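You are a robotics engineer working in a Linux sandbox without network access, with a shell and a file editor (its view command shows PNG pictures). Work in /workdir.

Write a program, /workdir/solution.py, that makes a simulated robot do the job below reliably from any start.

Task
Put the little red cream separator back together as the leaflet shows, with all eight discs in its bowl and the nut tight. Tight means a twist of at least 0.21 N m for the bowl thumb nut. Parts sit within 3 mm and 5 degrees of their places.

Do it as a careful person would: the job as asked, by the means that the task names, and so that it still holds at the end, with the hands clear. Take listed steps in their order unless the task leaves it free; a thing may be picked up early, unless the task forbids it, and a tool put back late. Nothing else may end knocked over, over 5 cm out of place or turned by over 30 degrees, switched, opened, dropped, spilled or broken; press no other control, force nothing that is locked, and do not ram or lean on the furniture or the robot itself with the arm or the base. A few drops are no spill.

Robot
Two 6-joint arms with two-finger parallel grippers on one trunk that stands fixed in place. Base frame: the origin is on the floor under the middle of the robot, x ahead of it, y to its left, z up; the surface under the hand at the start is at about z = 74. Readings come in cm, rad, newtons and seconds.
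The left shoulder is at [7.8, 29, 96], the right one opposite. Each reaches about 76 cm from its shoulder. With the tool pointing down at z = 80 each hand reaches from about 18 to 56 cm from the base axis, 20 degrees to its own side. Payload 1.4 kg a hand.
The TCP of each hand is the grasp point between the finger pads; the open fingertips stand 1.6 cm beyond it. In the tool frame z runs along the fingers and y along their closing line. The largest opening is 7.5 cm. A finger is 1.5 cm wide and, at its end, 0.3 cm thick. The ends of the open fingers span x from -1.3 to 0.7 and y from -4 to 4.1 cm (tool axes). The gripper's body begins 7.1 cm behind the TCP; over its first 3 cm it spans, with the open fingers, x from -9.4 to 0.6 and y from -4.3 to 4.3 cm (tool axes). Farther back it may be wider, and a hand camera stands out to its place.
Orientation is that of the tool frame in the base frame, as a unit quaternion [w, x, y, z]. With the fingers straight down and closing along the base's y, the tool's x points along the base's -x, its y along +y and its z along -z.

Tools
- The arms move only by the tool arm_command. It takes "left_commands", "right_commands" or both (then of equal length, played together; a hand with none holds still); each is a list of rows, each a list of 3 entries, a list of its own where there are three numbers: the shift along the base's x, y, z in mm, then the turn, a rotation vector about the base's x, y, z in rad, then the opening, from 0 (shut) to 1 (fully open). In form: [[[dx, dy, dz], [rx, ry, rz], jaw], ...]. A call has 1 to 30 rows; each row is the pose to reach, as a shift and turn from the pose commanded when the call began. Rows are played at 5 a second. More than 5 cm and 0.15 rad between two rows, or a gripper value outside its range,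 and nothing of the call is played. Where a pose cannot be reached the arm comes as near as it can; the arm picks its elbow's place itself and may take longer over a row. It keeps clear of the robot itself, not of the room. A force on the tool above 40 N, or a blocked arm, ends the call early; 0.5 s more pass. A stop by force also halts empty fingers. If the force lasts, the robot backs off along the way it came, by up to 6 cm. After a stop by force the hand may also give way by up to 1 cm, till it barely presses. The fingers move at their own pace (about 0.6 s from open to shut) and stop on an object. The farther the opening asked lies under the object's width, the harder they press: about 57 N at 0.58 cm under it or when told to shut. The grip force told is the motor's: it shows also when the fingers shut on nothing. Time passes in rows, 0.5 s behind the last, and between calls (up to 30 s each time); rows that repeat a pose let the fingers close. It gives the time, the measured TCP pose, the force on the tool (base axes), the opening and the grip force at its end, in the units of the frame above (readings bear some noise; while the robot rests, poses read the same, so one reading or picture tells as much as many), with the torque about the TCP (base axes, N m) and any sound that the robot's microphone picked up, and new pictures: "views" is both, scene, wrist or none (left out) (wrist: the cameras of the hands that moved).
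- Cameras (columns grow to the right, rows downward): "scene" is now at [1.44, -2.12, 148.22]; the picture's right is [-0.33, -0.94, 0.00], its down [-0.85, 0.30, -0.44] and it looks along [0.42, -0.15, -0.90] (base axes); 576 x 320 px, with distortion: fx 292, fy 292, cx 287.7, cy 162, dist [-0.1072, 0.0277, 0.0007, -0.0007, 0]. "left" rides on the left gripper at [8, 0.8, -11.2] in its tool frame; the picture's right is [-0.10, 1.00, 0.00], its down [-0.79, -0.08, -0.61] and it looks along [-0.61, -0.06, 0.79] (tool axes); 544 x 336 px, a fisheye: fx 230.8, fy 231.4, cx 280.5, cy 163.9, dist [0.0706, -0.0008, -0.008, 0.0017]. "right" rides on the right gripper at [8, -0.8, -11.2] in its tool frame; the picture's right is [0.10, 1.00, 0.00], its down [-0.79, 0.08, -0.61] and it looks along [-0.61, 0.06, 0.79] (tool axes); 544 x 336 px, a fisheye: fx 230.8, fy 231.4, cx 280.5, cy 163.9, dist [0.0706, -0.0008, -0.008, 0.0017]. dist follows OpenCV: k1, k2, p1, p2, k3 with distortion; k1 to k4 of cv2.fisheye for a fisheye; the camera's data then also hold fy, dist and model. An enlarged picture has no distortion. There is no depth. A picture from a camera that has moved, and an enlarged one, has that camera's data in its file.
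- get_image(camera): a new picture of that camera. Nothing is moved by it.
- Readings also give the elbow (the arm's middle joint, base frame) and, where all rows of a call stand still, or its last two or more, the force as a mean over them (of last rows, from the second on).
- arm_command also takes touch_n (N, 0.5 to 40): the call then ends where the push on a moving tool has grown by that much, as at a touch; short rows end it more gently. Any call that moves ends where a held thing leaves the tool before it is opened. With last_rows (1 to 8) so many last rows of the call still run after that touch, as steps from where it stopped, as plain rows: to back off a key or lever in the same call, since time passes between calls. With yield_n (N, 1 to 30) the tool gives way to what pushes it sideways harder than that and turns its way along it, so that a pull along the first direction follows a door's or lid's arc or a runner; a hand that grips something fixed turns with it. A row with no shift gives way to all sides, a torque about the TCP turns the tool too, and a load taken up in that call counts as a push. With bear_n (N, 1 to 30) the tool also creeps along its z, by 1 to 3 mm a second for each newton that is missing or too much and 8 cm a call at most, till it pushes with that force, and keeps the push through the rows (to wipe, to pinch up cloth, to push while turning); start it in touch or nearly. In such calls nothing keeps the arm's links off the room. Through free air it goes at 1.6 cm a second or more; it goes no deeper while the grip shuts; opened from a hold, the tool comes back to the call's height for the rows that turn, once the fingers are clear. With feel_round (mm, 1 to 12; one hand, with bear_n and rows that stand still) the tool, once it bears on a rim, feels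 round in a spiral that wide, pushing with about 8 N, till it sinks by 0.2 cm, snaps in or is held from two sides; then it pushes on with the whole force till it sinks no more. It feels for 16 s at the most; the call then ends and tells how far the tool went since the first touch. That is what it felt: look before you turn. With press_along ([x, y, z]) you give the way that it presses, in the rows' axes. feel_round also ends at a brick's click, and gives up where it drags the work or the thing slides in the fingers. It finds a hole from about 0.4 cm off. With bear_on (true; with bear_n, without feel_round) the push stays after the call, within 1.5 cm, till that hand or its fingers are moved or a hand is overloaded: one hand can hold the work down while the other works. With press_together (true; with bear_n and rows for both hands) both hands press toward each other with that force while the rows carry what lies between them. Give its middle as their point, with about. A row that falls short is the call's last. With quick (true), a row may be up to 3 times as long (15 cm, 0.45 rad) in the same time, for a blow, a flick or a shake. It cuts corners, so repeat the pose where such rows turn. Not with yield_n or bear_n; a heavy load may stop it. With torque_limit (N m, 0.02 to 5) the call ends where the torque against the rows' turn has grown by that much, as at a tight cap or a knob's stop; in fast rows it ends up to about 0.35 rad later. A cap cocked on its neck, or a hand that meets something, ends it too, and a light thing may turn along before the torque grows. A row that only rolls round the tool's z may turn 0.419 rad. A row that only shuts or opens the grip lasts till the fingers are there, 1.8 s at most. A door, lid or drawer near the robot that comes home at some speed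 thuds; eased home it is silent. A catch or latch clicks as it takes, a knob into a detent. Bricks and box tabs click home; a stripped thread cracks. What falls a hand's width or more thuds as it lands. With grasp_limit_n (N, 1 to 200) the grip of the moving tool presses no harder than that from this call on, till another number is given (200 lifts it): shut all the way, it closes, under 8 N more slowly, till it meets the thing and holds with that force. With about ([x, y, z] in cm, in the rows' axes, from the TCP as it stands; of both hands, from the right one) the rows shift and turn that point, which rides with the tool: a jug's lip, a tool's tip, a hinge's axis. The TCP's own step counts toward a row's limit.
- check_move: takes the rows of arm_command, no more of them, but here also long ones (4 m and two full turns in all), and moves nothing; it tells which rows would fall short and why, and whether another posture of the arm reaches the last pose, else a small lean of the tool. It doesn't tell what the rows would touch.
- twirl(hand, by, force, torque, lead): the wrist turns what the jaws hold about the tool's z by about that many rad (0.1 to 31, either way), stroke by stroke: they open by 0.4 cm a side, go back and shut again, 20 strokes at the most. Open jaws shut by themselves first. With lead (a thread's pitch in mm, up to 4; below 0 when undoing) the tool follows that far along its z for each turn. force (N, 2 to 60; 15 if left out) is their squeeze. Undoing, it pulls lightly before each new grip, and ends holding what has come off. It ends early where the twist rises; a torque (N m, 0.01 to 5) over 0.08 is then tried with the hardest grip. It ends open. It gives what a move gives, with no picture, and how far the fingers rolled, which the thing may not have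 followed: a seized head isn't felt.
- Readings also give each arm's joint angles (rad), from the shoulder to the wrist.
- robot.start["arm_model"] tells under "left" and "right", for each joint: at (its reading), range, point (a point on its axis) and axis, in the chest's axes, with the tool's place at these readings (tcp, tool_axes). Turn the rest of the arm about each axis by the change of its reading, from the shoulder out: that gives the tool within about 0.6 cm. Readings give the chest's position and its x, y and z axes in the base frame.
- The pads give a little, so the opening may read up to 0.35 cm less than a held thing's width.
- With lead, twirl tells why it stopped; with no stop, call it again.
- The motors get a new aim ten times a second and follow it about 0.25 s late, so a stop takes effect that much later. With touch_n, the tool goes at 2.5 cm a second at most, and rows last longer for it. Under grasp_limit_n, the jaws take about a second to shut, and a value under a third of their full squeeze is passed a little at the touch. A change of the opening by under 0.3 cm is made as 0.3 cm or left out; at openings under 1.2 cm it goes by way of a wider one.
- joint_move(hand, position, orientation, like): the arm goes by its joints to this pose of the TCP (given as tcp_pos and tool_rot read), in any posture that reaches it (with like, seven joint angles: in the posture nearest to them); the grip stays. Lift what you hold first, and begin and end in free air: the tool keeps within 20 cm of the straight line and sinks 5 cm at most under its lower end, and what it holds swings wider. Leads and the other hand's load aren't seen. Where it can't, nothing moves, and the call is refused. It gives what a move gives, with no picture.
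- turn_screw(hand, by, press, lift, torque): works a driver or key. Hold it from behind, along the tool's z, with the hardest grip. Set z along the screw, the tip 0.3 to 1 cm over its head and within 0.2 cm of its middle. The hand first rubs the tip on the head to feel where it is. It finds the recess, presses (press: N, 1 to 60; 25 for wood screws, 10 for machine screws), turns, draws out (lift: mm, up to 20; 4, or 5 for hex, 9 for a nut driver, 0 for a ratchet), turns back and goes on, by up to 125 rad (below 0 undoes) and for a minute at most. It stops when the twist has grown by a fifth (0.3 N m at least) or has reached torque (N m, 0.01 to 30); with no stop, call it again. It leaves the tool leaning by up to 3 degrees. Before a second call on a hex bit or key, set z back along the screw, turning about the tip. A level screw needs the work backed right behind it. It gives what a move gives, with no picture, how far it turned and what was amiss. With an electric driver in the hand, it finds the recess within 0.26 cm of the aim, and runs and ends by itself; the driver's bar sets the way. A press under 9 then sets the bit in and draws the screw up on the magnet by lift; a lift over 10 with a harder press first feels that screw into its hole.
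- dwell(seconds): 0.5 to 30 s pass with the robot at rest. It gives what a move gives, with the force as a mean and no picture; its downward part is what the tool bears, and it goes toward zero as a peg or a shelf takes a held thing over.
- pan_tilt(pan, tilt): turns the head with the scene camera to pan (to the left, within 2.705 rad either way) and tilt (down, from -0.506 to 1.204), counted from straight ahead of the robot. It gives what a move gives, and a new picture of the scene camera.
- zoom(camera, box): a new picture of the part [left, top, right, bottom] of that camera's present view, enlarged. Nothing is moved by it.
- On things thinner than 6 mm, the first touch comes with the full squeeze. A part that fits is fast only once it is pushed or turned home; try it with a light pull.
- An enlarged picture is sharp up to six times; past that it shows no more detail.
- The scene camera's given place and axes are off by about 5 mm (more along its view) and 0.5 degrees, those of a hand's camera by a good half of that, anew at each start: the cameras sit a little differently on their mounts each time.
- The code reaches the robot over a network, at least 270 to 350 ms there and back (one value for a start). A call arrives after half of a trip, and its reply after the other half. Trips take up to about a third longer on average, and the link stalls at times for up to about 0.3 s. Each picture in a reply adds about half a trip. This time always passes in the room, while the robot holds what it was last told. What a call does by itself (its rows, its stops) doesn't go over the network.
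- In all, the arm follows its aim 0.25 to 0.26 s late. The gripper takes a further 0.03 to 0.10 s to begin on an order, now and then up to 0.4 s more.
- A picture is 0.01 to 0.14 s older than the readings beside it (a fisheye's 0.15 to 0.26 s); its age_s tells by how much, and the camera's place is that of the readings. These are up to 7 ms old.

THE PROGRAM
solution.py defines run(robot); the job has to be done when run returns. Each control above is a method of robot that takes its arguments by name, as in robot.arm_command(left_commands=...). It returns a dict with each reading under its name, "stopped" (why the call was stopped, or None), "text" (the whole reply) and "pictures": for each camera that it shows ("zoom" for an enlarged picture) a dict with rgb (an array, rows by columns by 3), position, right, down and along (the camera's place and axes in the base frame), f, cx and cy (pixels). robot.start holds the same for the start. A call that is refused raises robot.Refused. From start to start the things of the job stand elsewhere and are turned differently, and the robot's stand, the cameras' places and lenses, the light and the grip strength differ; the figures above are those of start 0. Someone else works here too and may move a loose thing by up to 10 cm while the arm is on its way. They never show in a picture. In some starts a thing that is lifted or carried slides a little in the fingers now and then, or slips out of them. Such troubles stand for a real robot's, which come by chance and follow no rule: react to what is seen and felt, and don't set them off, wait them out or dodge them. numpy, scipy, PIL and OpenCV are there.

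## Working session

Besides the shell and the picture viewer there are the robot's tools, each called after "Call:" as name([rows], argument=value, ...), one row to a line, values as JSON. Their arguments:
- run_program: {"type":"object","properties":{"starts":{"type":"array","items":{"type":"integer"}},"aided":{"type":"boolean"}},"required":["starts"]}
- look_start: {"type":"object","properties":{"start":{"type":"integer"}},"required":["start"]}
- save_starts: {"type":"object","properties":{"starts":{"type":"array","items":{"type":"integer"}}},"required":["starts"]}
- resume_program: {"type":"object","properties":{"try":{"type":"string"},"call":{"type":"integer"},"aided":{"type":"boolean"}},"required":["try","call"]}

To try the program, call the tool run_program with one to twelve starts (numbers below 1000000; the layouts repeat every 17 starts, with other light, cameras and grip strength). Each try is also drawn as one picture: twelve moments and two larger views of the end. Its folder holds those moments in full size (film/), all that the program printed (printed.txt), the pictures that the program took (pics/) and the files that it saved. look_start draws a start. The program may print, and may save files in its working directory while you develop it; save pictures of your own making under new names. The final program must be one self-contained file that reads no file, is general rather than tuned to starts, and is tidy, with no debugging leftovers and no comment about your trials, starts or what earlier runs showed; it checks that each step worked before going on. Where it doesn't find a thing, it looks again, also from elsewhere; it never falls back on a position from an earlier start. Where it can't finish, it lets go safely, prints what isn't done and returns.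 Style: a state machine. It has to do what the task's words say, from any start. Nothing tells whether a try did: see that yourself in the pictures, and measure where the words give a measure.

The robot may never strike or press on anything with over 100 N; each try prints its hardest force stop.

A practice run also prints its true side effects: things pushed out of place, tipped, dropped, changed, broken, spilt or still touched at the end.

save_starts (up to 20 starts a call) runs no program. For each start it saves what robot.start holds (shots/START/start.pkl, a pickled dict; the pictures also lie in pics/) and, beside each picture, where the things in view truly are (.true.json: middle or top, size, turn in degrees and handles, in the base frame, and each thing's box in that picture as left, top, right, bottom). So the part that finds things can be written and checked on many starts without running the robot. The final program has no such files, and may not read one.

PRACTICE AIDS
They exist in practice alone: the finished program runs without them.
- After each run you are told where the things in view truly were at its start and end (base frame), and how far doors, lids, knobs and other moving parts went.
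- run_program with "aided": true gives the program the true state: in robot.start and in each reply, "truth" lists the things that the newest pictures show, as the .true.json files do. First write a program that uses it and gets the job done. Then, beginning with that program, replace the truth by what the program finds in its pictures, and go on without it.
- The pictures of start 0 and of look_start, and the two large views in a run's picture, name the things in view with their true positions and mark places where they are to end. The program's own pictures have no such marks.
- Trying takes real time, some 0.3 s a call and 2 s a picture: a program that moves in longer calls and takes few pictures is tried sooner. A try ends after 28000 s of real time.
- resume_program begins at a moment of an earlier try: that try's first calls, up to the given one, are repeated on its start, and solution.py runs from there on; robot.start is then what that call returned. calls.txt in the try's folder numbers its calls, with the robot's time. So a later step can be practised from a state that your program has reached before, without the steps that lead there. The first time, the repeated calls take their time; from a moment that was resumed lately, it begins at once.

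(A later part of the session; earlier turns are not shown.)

```bash
cd /workdir; cat dev/src/g_job.py
```

```text
# ---------------------------------------------------------------- the job

class Failure(Exception):
    """The job can't go on."""


def lined_up(T, target, keep_bearing):
    """The target, turned about its axis to be nearest to the pose unless its bearing matters."""
    return target if keep_bearing else pose(target[:3, 3], swing(T[:3, 2], target[:3, 2]) @ T[:3, :3])


class Job:
    """A state machine: each state is a method that returns the next state."""

    def __init__(self, robot):
        self.robot = robot
        self.world = World(robot)
        self.steps = list(STEPS)
        self.arm = self.part = self.plan = None
        self.load = None            # the held part, in the tool frame
        self.stroke = None          # tool poses round the nut
        self.attempts, self.failed_plans, self.grip_higher = 0, [], 0.0

    def note(self, *what):
        pass

    @property
    def step(self):
        return self.steps[0]

    @property
    def grip(self):
        return GRIPS[self.step.kind]

    @property
    def tower(self):
        return [part for part in self.world.parts if part.seated]

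    @property
    def support(self):
        return self.world.of_kind(self.step.on)[0]

    @property
    def held(self):
        pieces = self.load.pieces
        if self.part.kind is RING and self.arm.width < 5.4:     # it is squashed between the fingers
            across, squash = self.plan.hold[:3, 1], 1 - (self.arm.width + 0.15) / (2 * RING.shape.radius)
            pieces = [(RING.shape, pose(rotation=np.eye(3) - squash * np.outer(across, across)))]
        return Body(pieces, self.arm.tool @ self.load.T)

    def seat(self, height=0.0):
        """Where the part of this step belongs, or a pose that much higher."""
        seat = self.support.T @ pose(UP * (self.step.height + height))
        if self.step.bearing is not None:
            seat = seat @ spin(yaw_of(self.world.stand.T) + self.step.bearing - yaw_of(seat))
        return seat

    def clear_height(self):
        """Height over the seat at which the part passes over the tower."""
        return max(part.top for part in self.tower) - self.seat()[2, 3] + 1.2

    def tool_over_seat(self, height):
        return lined_up(self.held.T, self.seat(height), self.step.bearing is not None) @ inverse(self.load.T)

    def lowest(self):
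        """How near over its seat the fingertips let the held part come."""
        if self.step.floor is None:
            return 0.0
        under = self.held.position[2] - apply(self.arm.tool, finger_points(self.arm.width))[:, 2].min()
        return self.step.floor + max(under, 0)

    def can_insert(self):
        """Tells whether the hand, as it now holds the part, has reach and room at the seat."""
        tools = np.array([self.tool_over_seat(height) for height in (self.lowest(), self.step.mouth + 0.8)])
        fingers = apply_all(tools, finger_points(self.arm.width))
        gaps = np.minimum(hand_clearance(self.world, self.arm, tools, self.arm.width, self.tower),
                          clearance(self.world, fingers) + 0.3)
        self.note("room", gaps.round(2), self.arm.joints_for(tools)[1].round(2))
        return gaps.min() > -0.2 and self.arm.joints_for(tools)[1].min() > -0.03

    def grips(self):
        """Tells by the opening whether the fingers are shut on the part."""
        width = self.arm.width
        return 2.35 < width < 5.95 if self.part.kind is RING else -0.45 < width - self.grip.width < 0.25

    def on_tower(self):
        return np.linalg.norm((self.part.position - self.world.stand.position)[:2]) < 3

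    def grip_pose(self):
        """The tool's pose at the part, with the fingertips clear of what lies under the part."""
        goal = self.part.T @ self.plan.hold
        tips = apply(goal, finger_points(self.grip.width))[:, 2].min()
        floor = self.seat(0.12)[2, 3] if self.on_tower() else MAT - 0.1
        return raised(goal, max(floor - tips, 0) + self.grip_higher)

    def setback(self, what):
        """Counts an attempt at this step that has failed."""
        self.note("setback", what)
        self.attempts += 1
        if self.attempts > 11:
            raise Failure(f"the {self.step.kind.name} {what}")

    # ------------------------------------------------------------ moves

    def travel(self, arm, goal, **options):
        if arm.move(route(self.world, arm, goal, self.load if arm is self.arm else None), **options):
            raise Blocked

    def park(self, arm):
        if np.linalg.norm((arm.tool - arm.parked())[:3, 3]) > 3:
            self.travel(arm, arm.parked())

    def take_over(self, arm):
        """Makes this arm the one that works."""
        for other in self.world.arms:
            if other is not arm:
                self.arm = other
                self.park(other)
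        self.arm = arm
        if not arm.calibrated:
            self.calibrate(arm)

    def calibrate(self, arm):
        """Looks at the table from a few sides to learn the arm's errors."""
        stand, side = self.world.stand.position, np.sign(arm.turret[1])
        height = max(body.top for body in self.world.bodies()) + 10
        fingers_found, views = False, 0
        for aside, back, turned, tilt in ((22, 8, 25, 15), (5, 9, -20, 25), (15, 14, 0, 20), (10, 5, 10, 30)):
            way = (stand + [0, side * aside, 0] - arm.turret) * [1, 1, 0]
            place = arm.turret * [1, 1, 0] + unit(way) * min(np.linalg.norm(way) - back, 44) + UP * height
            heading = np.arctan2(way[1], way[0]) - side * turned * DEG
            arm.move(route(self.world, arm, pose(place, tool_axes(heading, tilt * DEG))), FULL_OPENING)
            fingers_found = fingers_found or arm.find_fingers()
            views += fingers_found and self.world.locate_camera(arm.look_round())
            if views == 2:
                arm.calibrated = True
                return
        raise Failure(f"the {arm.side} hand's camera can't find its bearings")

    def lower(self, height, speed=SLOW):
        """Lowers the held part to a height over its seat; the soft arm limits the push.  Returns the height reached."""
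        self.arm.move([(self.tool_over_seat(height), True, speed)], free=False)
        self.note("descend", height, twist_to(self.tool_over_seat(0), self.arm.tool))
        return (self.held.position - self.seat()[:3, 3])[2]

    def let_go(self, arm, opening, rise):
        """Opens the hand and draws it up."""
        arm.set_opening(opening, 2)
        arm.move([(raised(arm.tool, 1.5), True, SLOW), (raised(arm.tool, rise), True, BRISK)])

    # ------------------------------------------------------------ measurements

    def measure_held(self):
        """Measures the tower and the held part in one picture.  Returns whether both were seen."""
        world, arm = self.world, self.arm
        if not self.grips():
            raise Slipped
        rim = [part for part in self.tower if part.kind.shape.radius > 5][-1]
        crown = rim.points()
        picture = arm.look(np.vstack([self.held.points(), crown[crown[:, 2] > rim.top - 0.5]]))
        fits = [world.observe(picture, part, [self.held]) for part in dict.fromkeys([rim, self.support, self.tower[-1]])]
        pivot = apply(arm.tool, self.plan.contact)
        for scale in (1, 3):
            prior = spread(np.array([0.2, 0.04, 0.2]) * scale, np.array([1, 3, 1]) * scale * DEG, arm.tool[:3, :3])
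            fit = match(picture, [self.held], world.screens(picture, [self.held]), pivot, prior, tries=3)
            if fit.support > GOOD_FIT:
                self.load.T = inverse(arm.tool) @ motion(fit.twist, pivot) @ self.held.T
                break
        self.note("measure", picture, fits, fit)
        return fit.support > GOOD_FIT and any(fit.support > GOOD_FIT for fit in fits)

    def measure_placed(self):
        """Measures the part that was let go.  Returns how far it is off its seat, or None if it isn't seen."""
        world, part = self.world, self.part
        rim = [other for other in self.tower if other.kind.shape.radius > 5][-1]
        crown = rim.points()
        picture = self.arm.look(np.vstack([part.points(), crown[crown[:, 2] > rim.top - 0.5]]))
        if part in world.parts:
            world.parts.remove(part)
        for mark in dict.fromkeys([rim, self.support, self.tower[-1]]):
            world.observe(picture, mark, [part])
        world.parts.append(part)
        for scale in (1, 3):
            turns = 3 * DEG if len(part.pieces) > 1 else 0.01 * DEG
            noise = spread(np.array([0.12, 0.12, 0.25]) * scale, [2 * DEG * scale, 2 * DEG * scale, turns])
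            world.belief.renew(part, noise, self.support.rates(part.position))
            fit = world.observe(picture, part, tries=3)
            if fit.support > GOOD_FIT:
                break
        miss = twist_to(lined_up(part.T, self.seat(), self.step.bearing is not None), part.T)
        self.note("verify", picture, fit, miss)
        return miss if fit.support > GOOD_FIT else None

    # ------------------------------------------------------------ states: finding the parts

    def survey(self):
        world = self.world
        for arm in world.arms:
            arm.move([(arm.parked(), False, FAST)])
        for pan in (-0.15, 0.5, -0.8):
            for guess in search(world.head.aim(pan, 1.0), STAND, pose((45, 0, MAT)), (30, 55), 2):
                centre = guess[:3, 3]
                pictures = [world.head.look(centre + [1, 0, 1], 60)]
                world.admit(world.sightings(pictures[0], STAND, centre, (6, 6), False))
                if world.parts:
                    world.stand.seated = True
                    pictures += [world.head.look(centre + [1, aside, 1], 60) for aside in (27, -32)]
                    world.find_in(pictures, centre, (28, 56))
                    return self.look_elsewhere if world.missing() else self.choose
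        raise Failure("the stand is not found")

    def look_around(self):
        """Looks for a lost part near its last place."""
        if self.part in self.world.parts:
            self.world.take_out(self.part)
        self.park(self.arm)
        centre = self.part.position * [1, 1, 0] + UP * MAT
        picture = self.world.head.look(centre, 50)
        found = self.world.find_in([picture], centre, (14, 14))
        self.note("around", picture, found)
        return self.choose if found else self.look_elsewhere

    def look_elsewhere(self):
        world = self.world
        for offset in ((-14, 34), (14, 34), (-14, -42), (12, -42), (-14, 0), (14, 0), (0, 58), (0, -64)):
            centre = world.stand.position + (*offset, 1)
            if world.find_in([world.head.look(centre, 60)], centre, (20, 30)):
                return self.choose
        raise Failure("not found: " + ", ".join(kind.name for kind in world.missing()))

    # ------------------------------------------------------------ states: taking a part to its seat

    def choose(self):
        """Picks the part, the arm and the grip for the next step."""
        if not self.steps:
            return self.finish
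        world, step = self.world, self.step
        parts = [part for part in world.of_kind(step.kind) if not part.seated]
        self.part = min(parts, key=lambda part: np.linalg.norm(part.position - world.stand.position))
        lowest = 0.0 if step.floor is None else step.floor + self.grip.depth - self.grip.height
        plans = [best_plan(world, arm, self.part, self.seat(lowest), self.clear_height() - lowest + 0.5, self.tower,
                           step.bearing is not None, self.failed_plans) for arm in world.arms]
        if not any(plans):
            raise Failure(f"no arm can bring the {step.kind.name} to its place")
        self.plan = min(filter(None, plans), key=lambda plan: plan.cost + (plan.arm is not self.arm))
        ready = self.plan.arm.calibrated
        self.take_over(self.plan.arm)
        return self.approach if ready else self.choose

    def approach(self):
        """Brings the open hand over the part and measures where that is."""
        world, arm, part = self.world, self.arm, self.part
        self.travel(arm, raised(part.T @ self.plan.hold, pick_rise(part)), opening=self.grip.opening)
        picture = arm.look(part.points())
        fit = world.observe(picture, part, tries=3)
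        self.note("approach", picture, fit)
        if fit.support < GOOD_FIT:
            self.setback("is not where it was")
            self.failed_plans.append(self.plan)
            return self.look_around
        return self.grasp

    def grasp(self):
        world, arm, part, grip = self.world, self.arm, self.part, self.grip
        goal = self.grip_pose()
        high, low = [part.T @ raised(self.plan.hold, height)
                     for height in (pick_rise(part) - 0.5, part.kind.shape.height - grip.height + grip.depth + 0.4)]
        if arm.move([(high, True, BRISK), (low, True, BRISK)]):
            raise Blocked
        arm.settle(low, (0.2, 0.6))
        arm.move([(goal, True, 0.8)], free=False)
        self.note("descend", twist_to(goal, arm.tool))
        if arm.tool[2, 3] - goal[2, 3] < 0.7:
            arm.settle(goal, (0.12, 0.2), 2)
            self.note("at grip", twist_to(goal, arm.tool))
            arm.set_opening(0, 2, grasp_limit_n=grip.force)
            self.note("closed", arm.width)
            if self.grips():
                return self.lift
            self.grip_higher += 0.15 if arm.width > grip.width else -0.1
        self.setback("can't be gripped")
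        self.failed_plans.append(self.plan)
        self.let_go(arm, grip.opening, pick_rise(part))
        world.belief.loosen(part, world.resting_spread(part, True))
        return self.choose

    def lift(self):
        world, arm, part = self.world, self.arm, self.part
        world.take_out(part)
        contact = self.plan.contact
        slip = apply(inverse(arm.tool) @ part.T @ self.plan.hold, contact) - contact
        self.load = Body(part.pieces, pose(slip * [1, 0, 1]) @ inverse(self.plan.hold))
        askew = sizes(twist_to(part.T, lined_up(part.T, self.seat(), self.step.bearing is not None)))
        nearly_seated = np.all(askew < (0.7, self.step.mouth + 0.3, 10 * DEG))
        arm.move([(raised(arm.tool, 0.8 if nearly_seated else pick_rise(part)), True, 1.0)])
        self.note("lifted", arm.width)
        if not self.grips():
            raise Slipped
        return self.aim if nearly_seated else self.carry

    def carry(self):
        target = lined_up(self.plan.target, self.seat(self.clear_height()), self.step.bearing is not None)
        self.travel(self.arm, target @ inverse(self.load.T))
        return self.align

    def align(self):
        """Lines the part up with its seat and brings it to just over the seat's mouth."""
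        if not (self.measure_held() and self.can_insert()):
            self.setback("is not held fit for its seat")
            return self.put_back
        self.arm.move([(self.tool_over_seat(self.clear_height() - 0.3), True, SLOW),
                       (self.tool_over_seat(self.step.mouth + 0.8), True, 1.0)])
        return self.aim

    def aim(self):
        height = self.step.mouth + 0.8
        for _ in range(3):
            self.measure_held()
            if not self.can_insert():
                self.setback("sits badly in the fingers")
                return self.put_back
            miss = twist_to(self.held.T, self.tool_over_seat(height) @ self.load.T)
            self.arm.settle(self.tool_over_seat(height), (0.07, 0.35))
            self.note("aim", miss, twist_to(self.held.T, self.tool_over_seat(height) @ self.load.T))
            if np.linalg.norm(miss[:2]) < 0.4 and np.linalg.norm(miss[3:]) < 3 * DEG:
                break
        return self.insert

    def insert(self):
        """Lowers the part.  Where it lands on a rim, it is lifted and aimed anew."""
        step = self.step
        if step.floor is None:
            stages = [(-0.5, np.clip(step.mouth / 2, 0.35, 0.6))]
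        else:
            stages = [(self.lowest(), self.lowest() + 0.9)]
        if step.mouth - 1.1 > stages[0][0] + 0.5:
            stages.insert(0, (step.mouth - 1.1, step.mouth - 0.5))
        for (height, bar), speed in zip(stages, (SLOW, 1.0)):
            reached = self.lower(height, speed)
            if reached > bar:
                self.setback("does not go onto its seat")
                self.arm.move([(self.tool_over_seat(max(step.mouth, reached) + 0.8), True, SLOW)])
                return self.aim
        if step.kind is RING:
            self.arm.settle(self.tool_over_seat(height), (0.1, 0.2), 2)
            self.note("settled", twist_to(self.tool_over_seat(0), self.arm.tool))
        return self.release

    def release(self):
        self.part.T = lined_up(self.held.T, self.seat(), False)
        rise = max(self.clear_height() + 0.5 - (self.held.position - self.part.position)[2], pick_rise(self.part))
        self.load = None
        self.let_go(self.arm, self.grip.opening, rise)
        return self.verify

    def verify(self):
        """Looks whether the part sits on its seat; if not, it is taken up again."""
        miss = self.measure_placed()
        if miss is None:
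            self.setback("is not seen on its seat")
            return self.look_around
        if np.any(sizes(miss) > (0.3, self.step.play, self.step.lean * DEG)):
            self.setback("does not sit right")
            return self.choose
        return self.brace if self.part.kind is NUT else self.next_step

    def next_step(self):
        self.part.seated = True
        self.attempts, self.failed_plans, self.grip_higher = 0, [], 0.0
        self.steps.pop(0)
        return self.choose

    # ------------------------------------------------------------ states: tightening the nut

    def nut_frame(self):
        """The pose of the nut for which the fingers are set; they cover it all along the thread."""
        return self.seat(0.2 - THREAD)

    def brace(self):
        """One hand takes hold of the hood, for the bowl spins freely on its spindle."""
        world, hood = self.world, self.world.of_kind(HOOD)[0]
        best = best_brace(world, hood, self.nut_frame(), self.tower + [self.part])
        if not best:
            raise Failure("the hands can't get at the bowl to tighten the nut")
        arm, hold, turner = best
        self.note("brace", arm.side, angle_between(hold[:3, 2], -UP) / DEG)
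        if not turner.calibrated:
            self.take_over(turner)
        self.take_over(arm)
        for height in (5.0, 2.0):
            self.travel(arm, raised(hood.T @ hold, height), opening=FULL_OPENING)
            picture = arm.look(np.vstack([hood.points(), self.part.points(), raised(hood.T, -3)[:3, 3]]))
            fits = [world.observe(picture, part, tries=3) for part in (world.stand, hood)]
            self.note("hover", picture, fits)
        arm.move([(hood.T @ hold, True, 0.8)])
        arm.settle(hood.T @ hold, (0.08, 0.3))
        self.note("at grip", twist_to(hood.T @ hold, arm.tool))
        arm.set_opening(0, 2, grasp_limit_n=30)
        self.note("closed", arm.width, twist_to(hood.T @ hold, arm.tool))
        world.bracing = {arm: arm.tool}
        if abs(arm.width - GRIPS[HOOD].width) > 0.45:
            self.setback("can't be tightened: the bowl is not held")
            self.unbrace()
            return self.brace
        arm.move([(raised(hood.T @ hold, -1.0), True, SLOW)], free=False)
        self.note("descend", twist_to(hood.T @ hold, arm.tool))
        self.arm = turner
        return self.reach_nut

    def unbrace(self):
        arm, = self.world.bracing
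        arm.move([(arm.tool, True, SLOW)], free=False)
        self.let_go(arm, FULL_OPENING, 7.0)
        self.world.bracing = {}

    def reach_nut(self):
        _, self.stroke = best_stroke(self.world, self.arm, self.nut_frame(), self.tower + [self.part])
        if self.stroke is None:
            raise Failure("the hands can't get at the bowl to tighten the nut")
        self.note("stroke", self.arm.side, len(self.stroke), angle_between(self.stroke[0][:3, 2], -UP) / DEG)
        self.travel(self.arm, raised(self.nut_frame() @ self.stroke[0], 3.5), opening=self.grip.opening)
        self.measure_placed()
        return self.screw

    def twist(self, force, torque, speed, steps=None):
        """One stroke and the way back.  Returns the angle after which the torque was reached, or None."""
        arm, tools = self.arm, self.nut_frame() @ self.stroke[:steps]
        arm.move([(tools[0], True, 0.8)])
        arm.settle(tools[0], (0.12, 0.25), 2)
        arm.set_opening(0, 2, grasp_limit_n=force)
        self.note("closed", arm.width, arm.reply[arm.side + "_wrist_torque"])
        stopped = arm.move([(raised(tool, -0.5), True, speed) for tool in tools], free=False, torque_limit=torque)
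        reached = int(np.argmin([np.linalg.norm(twist_to(arm.tool, tool)[3:]) for tool in tools]))
        self.note("twist", reached, arm.reply[arm.side + "_wrist_torque"], twist_to(tools[reached], arm.tool),
                  arm.reply[next(iter(self.world.bracing)).side + "_wrist_torque"])
        arm.set_opening(self.grip.opening, 2)
        arm.move([(tool, True, FAST) for tool in tools[reached::-1]])
        return reached * 10 * DEG if stopped else None

    def screw(self):
        """Runs the nut down the thread."""
        for count in range(30):
            if self.twist(12, 0.15, FAST) is not None:
                break
            if count % 2 == 0:
                self.measure_placed()
        self.measure_placed()
        return self.tighten

    def tighten(self):
        for torque in (TIGHT, TIGHT):
            self.twist(35, torque, 1.0)
        self.measure_placed()
        self.arm.move([(raised(self.arm.tool, 4.0), True, BRISK)])
        self.park(self.arm)
        self.unbrace()
        return self.next_step

    # ------------------------------------------------------------ states: troubles and the end

    def recover(self):
        """The part has slipped out of the fingers."""
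        self.setback("keeps slipping out of the fingers")
        if self.load:
            self.part.T, self.load = self.held.T, None
        self.let_go(self.arm, self.grip.opening, 2.0)
        return self.look_around

    def back_off(self):
        """The arm has met something or its own limits."""
        self.setback("can't be reached")
        if self.world.bracing:
            self.let_go(self.arm, self.grip.opening, 4.0)
            self.park(self.arm)
            self.unbrace()
            return self.brace
        self.arm.move([(raised(self.arm.tool, 3.0), True, BRISK)])
        if self.load:
            return self.carry
        self.failed_plans.append(self.plan)
        return self.choose

    def put_back(self):
        """Sets the held part down where it was taken."""
        arm, part = self.arm, self.part
        goal = lined_up(part.T, part.T, True) @ inverse(self.load.T)
        arm.move(route(self.world, arm, raised(goal, pick_rise(part)), self.load))
        arm.settle(raised(goal, pick_rise(part)), (0.1, 0.4))
        arm.move([(goal, True, SLOW)], free=False)
        self.load = None
        self.let_go(arm, self.grip.opening, pick_rise(part))
        self.world.parts.append(part)
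        self.world.belief.loosen(part, self.world.resting_spread(part, True))
        self.failed_plans.append(self.plan)
        return self.choose

    def finish(self):
        for arm in self.world.arms:
            self.park(arm)
        return None


def run(robot):
    job = Job(robot)
    state = job.survey
    try:
        while state:
            try:
                state = state()
            except Slipped:
                state = job.recover
            except Blocked:
                state = job.back_off
    except Failure as failure:
        print("Not done:", failure)
```

```bash
cd /workdir; cat dev/src/a_geometry.py
```

```text
"""Puts the little cream separator together as its leaflet shows.

All parts are solids of revolution.  Their outlines are fitted to the edges in the pictures: the
scene camera maps the table, and the hand cameras calibrate the arms, measure each part before it
is gripped, while it is held and after it is seated.  Lengths are in cm, poses are 4 x 4 matrices
in the base frame.
"""
import itertools
from dataclasses import dataclass, replace

import cv2
import numpy as np
from scipy.spatial import ConvexHull
from scipy.spatial.transform import Rotation

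DEG = np.pi / 180
UP = np.array([0.0, 0.0, 1.0])


# ---------------------------------------------------------------- rigid motions

def pose(position=(0, 0, 0), rotation=np.eye(3)):
    T = np.zeros(np.broadcast_shapes(np.shape(position)[:-1], np.shape(rotation)[:-2]) + (4, 4))
    T[..., :3, :3], T[..., :3, 3], T[..., 3, 3] = rotation, position, 1
    return T


def turn(vector):
    return Rotation.from_rotvec(vector).as_matrix()


def rotation_vector(R):
    return Rotation.from_matrix(R).as_rotvec()


def orthonormal(axes):
    """The rotation whose columns come nearest to the three axes."""
    u, _, v = np.linalg.svd(np.array(axes, float).T)
    return u @ v


def inverse(T):
    return np.linalg.inv(T)


def apply(T, points):
    return np.asarray(points) @ T[:3, :3].T + T[:3, 3]


def apply_all(poses, points):
    """Each of an array of poses applied to all the points."""
    return points @ poses[:, :3, :3].transpose(0, 2, 1) + poses[:, None, :3, 3]


def raised(T, height):
    """The pose moved straight up."""
    return pose(UP * height) @ T


def spin(angle):
    return pose(rotation=turn(np.multiply.outer(angle, UP)))


def motion(twist, pivot):
    """The rigid motion that turns about the pivot by twist[3:] and then shifts by twist[:3]."""
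    R = turn(twist[3:])
    return pose(pivot + twist[:3] - pivot @ R.T, R)


def twist_of(D, pivot):
    return np.r_[apply(D, pivot) - pivot, rotation_vector(D[:3, :3])]


def twist_to(T, goal):
    """Shift and turn that lead from one pose to another."""
    return twist_of(goal @ inverse(T), T[:3, 3])


def sizes(twist):
    """The level shift, the upright shift and the turn of a twist."""
    return np.array([np.linalg.norm(twist[:2]), abs(twist[2]), np.linalg.norm(twist[3:])])


def level_distance(a, b):
    return np.linalg.norm((a - b)[..., :2], axis=-1)


def unit(v):
    return v / (np.linalg.norm(v, axis=-1, keepdims=True) + 1e-12)


def wrap(angle):
    return (angle + np.pi) % (2 * np.pi) - np.pi


def swing(a, b):
    """The smallest rotation that takes direction a to direction b."""
    axis = np.cross(a, b)
    return turn(unit(axis) * np.arctan2(np.linalg.norm(axis), a @ b))


def angle_between(a, b):
    return np.arctan2(np.linalg.norm(np.cross(a, b)), a @ b)


def yaw_of(T):
    return np.arctan2(T[1, 0] - T[0, 1], T[0, 0] + T[1, 1])


def carried(offset):
    """Turns a twist about one point into the same twist about the point at this offset from it."""
    matrix = np.eye(6)
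    matrix[:3, 3:] = np.cross(np.eye(3), offset).T
    return matrix


def spread(shift, angle, axes=None):
    """Covariance of a twist from its standard deviations, given along the axes."""
    sigma = np.r_[np.broadcast_to(shift, 3), np.broadcast_to(angle, 3)]
    frame = np.kron(np.eye(2), np.eye(3) if axes is None else axes)
    return frame @ np.diag(sigma ** 2) @ frame.T


# ---------------------------------------------------------------- shapes

class Lathe:
    """A solid of revolution about z.  Its profile runs counter-clockwise in the (r, z) plane."""

    def __init__(self, profile, smooth=()):
        self.start = np.array(profile, float)
        self.end = np.roll(self.start, -1, 0)
        self.length = np.linalg.norm(self.end - self.start, axis=1)
        self.along = unit(self.end - self.start)
        self.normal = self.along[:, ::-1] * [1, -1]
        self.radius, self.height = self.start.max(0)
        self.middle = UP * self.height / 2
        corners = unit(self.normal + np.roll(self.normal, 1, 0))
        circles = []
        for i, (corner, outward) in enumerate(zip(self.start, corners)):
            if corner[0] > 0 and i not in smooth:
                count = int(np.clip(corner[0] * 24, 24, 96))
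                angles = (np.arange(count) + 0.5) * 2 * np.pi / count
                circles.append((self.revolve(corner, angles), self.revolve((1, 0), angles + np.pi / 2),
                                self.revolve(outward, angles)))
        self.circles = [np.concatenate(column) for column in zip(*circles)]

    @staticmethod
    def revolve(rz, angle):
        r, z = np.asarray(rz, float).T
        return np.stack(np.broadcast_arrays(r * np.cos(angle), r * np.sin(angle), z), -1)

    def outline(self, eye):
        """Points and tangents of the creases and silhouettes that are seen from the eye."""
        pieces = [self.circles]
        distance, azimuth = np.hypot(eye[0], eye[1]) + 1e-9, np.arctan2(eye[1], eye[0])
        for start, along, normal, length in zip(self.start, self.along, self.normal, self.length):
            if normal[0] < 0.05 or length < 0.25:
                continue
            cosine = (normal[0] * start[0] + normal[1] * (start[1] - eye[2])) / (normal[0] * distance)
            if abs(cosine) < 0.98:
                count = int(length / 0.2)
                rz = start + np.outer((np.arange(count) + 0.5) * length / count, along)
                for side in (-1, 1):
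                    angles = np.full(count, azimuth + side * np.arccos(cosine))
                    pieces.append([self.revolve(v, angles) for v in (rz, along, normal)])
        points, tangents, outward = [np.concatenate(column) for column in zip(*pieces)]
        seen = ~self.hides(points + 0.012 * outward, eye)
        return points[seen], tangents[seen]

    def surface(self, eye):
        """Points spread evenly over the faces that are seen from the eye."""
        area = np.cumsum(self.length * (self.start[:, 0] + self.end[:, 0]))
        k = np.arange(240)
        face = np.searchsorted(area, (k + 0.5) / len(k) * area[-1])
        rz = self.start[face] + (self.end - self.start)[face] * (0.25 + 0.5 * (k * 0.7549 % 1))[:, None]
        points = self.revolve(rz + 0.012 * self.normal[face], k * 2.39996)
        return points[~self.hides(points, eye)]

    def hides(self, points, eye):
        """Tells for each point whether the solid lies between it and the eye."""
        ray = eye - points
        z, dz = points[:, 2:], ray[:, 2:] + 1e-9
        pp, pd, dd = [(a[:, :2] * b[:, :2]).sum(1, keepdims=True)
                      for a, b in ((points, points), (points, ray), (ray, ray))]
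        low, high = np.minimum(self.start, self.end), np.maximum(self.start, self.end)
        flat = low[:, 1] == high[:, 1]
        t = (low[flat, 1] - z) / dz
        r2 = pp + 2 * t * pd + t * t * dd
        hit = ((t > 0) & (t < 1) & (r2 >= low[flat, 0] ** 2) & (r2 <= high[flat, 0] ** 2)).any(1)
        cone = ~flat & (high[:, 0] > 0)
        slope = self.along[cone, 0] / self.along[cone, 1]
        r, dr = self.start[cone, 0] + slope * (z - self.start[cone, 1]), slope * dz
        a, b = dd - dr * dr + 1e-12, pd - r * dr
        square = b * b - a * (pp - r * r)
        root = np.sqrt(np.maximum(square, 0))
        for t in ((root - b) / a, (-root - b) / a):
            level = z + t * dz
            hit |= ((square > 0) & (t > 0) & (t < 1) & (level >= low[cone, 1]) & (level <= high[cone, 1])).any(1)
        return hit

    def distance(self, points):
        """Distance of the points from the solid, negative inside; only a lower bound where it is large."""
        rz = np.stack([np.hypot(points[..., 0], points[..., 1]), points[..., 2]], -1)
        distance = np.maximum(rz[..., 0] - self.radius, np.abs(rz[..., 1] - self.height / 2) - self.height / 2)
        near = distance < 6
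        faces = self.start[:, 0] + self.end[:, 0] > 0
        way, along, length = rz[near][:, None] - self.start[faces], self.along[faces], self.length[faces]
        gaps = np.linalg.norm(way - np.clip((way * along).sum(2), 0, length)[..., None] * along, axis=2)
        level = (way[..., 1] > 0) != (way[..., 1] > length * along[:, 1])
        crossings = level & ((way * self.normal[faces]).sum(2) * along[:, 1] < 0)
        distance[near] = gaps.min(1) * (1 - 2 * (crossings.sum(1) % 2))
        return distance


class Wire:
    """Straight edges that hide nothing."""

    def __init__(self, corners, step=0.6):
        points, tangents = [], []
        for a, b in zip(np.array(corners[:-1], float), np.array(corners[1:], float)):
            count = max(1, int(np.linalg.norm(b - a) / step))
            points.append(a + np.outer((np.arange(count) + 0.5) / count, b - a))
            tangents.append(np.tile(unit(b - a), (count, 1)))
        self.points, self.tangents = np.concatenate(points), np.concatenate(tangents)

    def outline(self, eye):
        return self.points, self.tangents

    def hides(self, points, eye):
        return np.zeros(len(points), bool)

    def distance(self, points):
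        return np.full(points.shape[:-1], np.inf)


class Block:
    """A convex solid without an outline."""

    def __init__(self, corners, margin=0.0):
        self.planes = ConvexHull(corners).equations - [0, 0, 0, margin]

    def hides(self, points, eye):
        height = points @ self.planes[:, :3].T + self.planes[:, 3]
        rate = (eye - points) @ self.planes[:, :3].T + 1e-12
        t = -height / rate
        return np.where(rate < 0, t, 0).max(1).clip(0) < np.where(rate > 0, t, 1).min(1).clip(None, 1)

    def distance(self, points):
        return (points @ self.planes[:, :3].T + self.planes[:, 3]).max(-1)


class Body:
    """Shapes that are fixed to each other, at a pose."""

    def __init__(self, pieces, T):
        self.pieces, self.T = pieces, T

    @property
    def position(self):
        return self.T[:3, 3]

    @property
    def axis(self):
        return self.T[:3, 2]

    @property
    def top(self):
        return self.points()[:, 2].max()

    def points(self):
        """Points round the body's creases."""
        return np.concatenate([apply(frame, shape.circles[0][::5]) for shape, frame, _ in self.placed()
                               if isinstance(shape, Lathe)])

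    @property
    def middle(self):
        shape, offset = self.pieces[0]
        return apply(self.T @ offset, shape.middle)

    def placed(self):
        for shape, offset in self.pieces:
            frame = self.T @ offset
            yield shape, frame, inverse(frame)

    def outline(self, eye):
        points, tangents = [], []
        for k, (shape, frame, back) in enumerate(self.placed()):
            p, t = shape.outline(apply(back, eye))
            p, t = apply(frame, p), t @ frame[:3, :3].T
            seen = ~Body(self.pieces[:k] + self.pieces[k + 1:], self.T).hides(p, eye)
            points.append(p[seen])
            tangents.append(t[seen])
        return np.concatenate(points), np.concatenate(tangents)

    def surface(self, eye):
        shape, frame, back = next(self.placed())
        return apply(frame, shape.surface(apply(back, eye)))

    def hides(self, points, eye):
        hit = np.zeros(len(points), bool)
        for shape, _, back in self.placed():
            local, origin = apply(back, points), apply(back, eye)
            near = np.ones(len(points), bool)
            if isinstance(shape, Lathe):
                miss = np.linalg.norm(np.cross(shape.middle - origin, unit(local - origin)), axis=1)
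                near = miss < np.hypot(shape.radius, shape.height / 2)
            if near.any():
                hit[near] |= shape.hides(local[near], origin)
        return hit

    def distance(self, points):
        return np.min([shape.distance(apply(back, points)) for shape, _, back in self.placed()], 0)

    def distance_from_above(self, points):
        """Like distance, but the space under the body's widest level counts as taken."""
        rim = self.points()
        reach = level_distance(rim, self.position)
        return self.distance(np.maximum(points, [-np.inf, -np.inf, rim[reach > reach.max() - 0.3, 2].mean()]))


def solid(shape):
    return [(shape, np.eye(4))]
```

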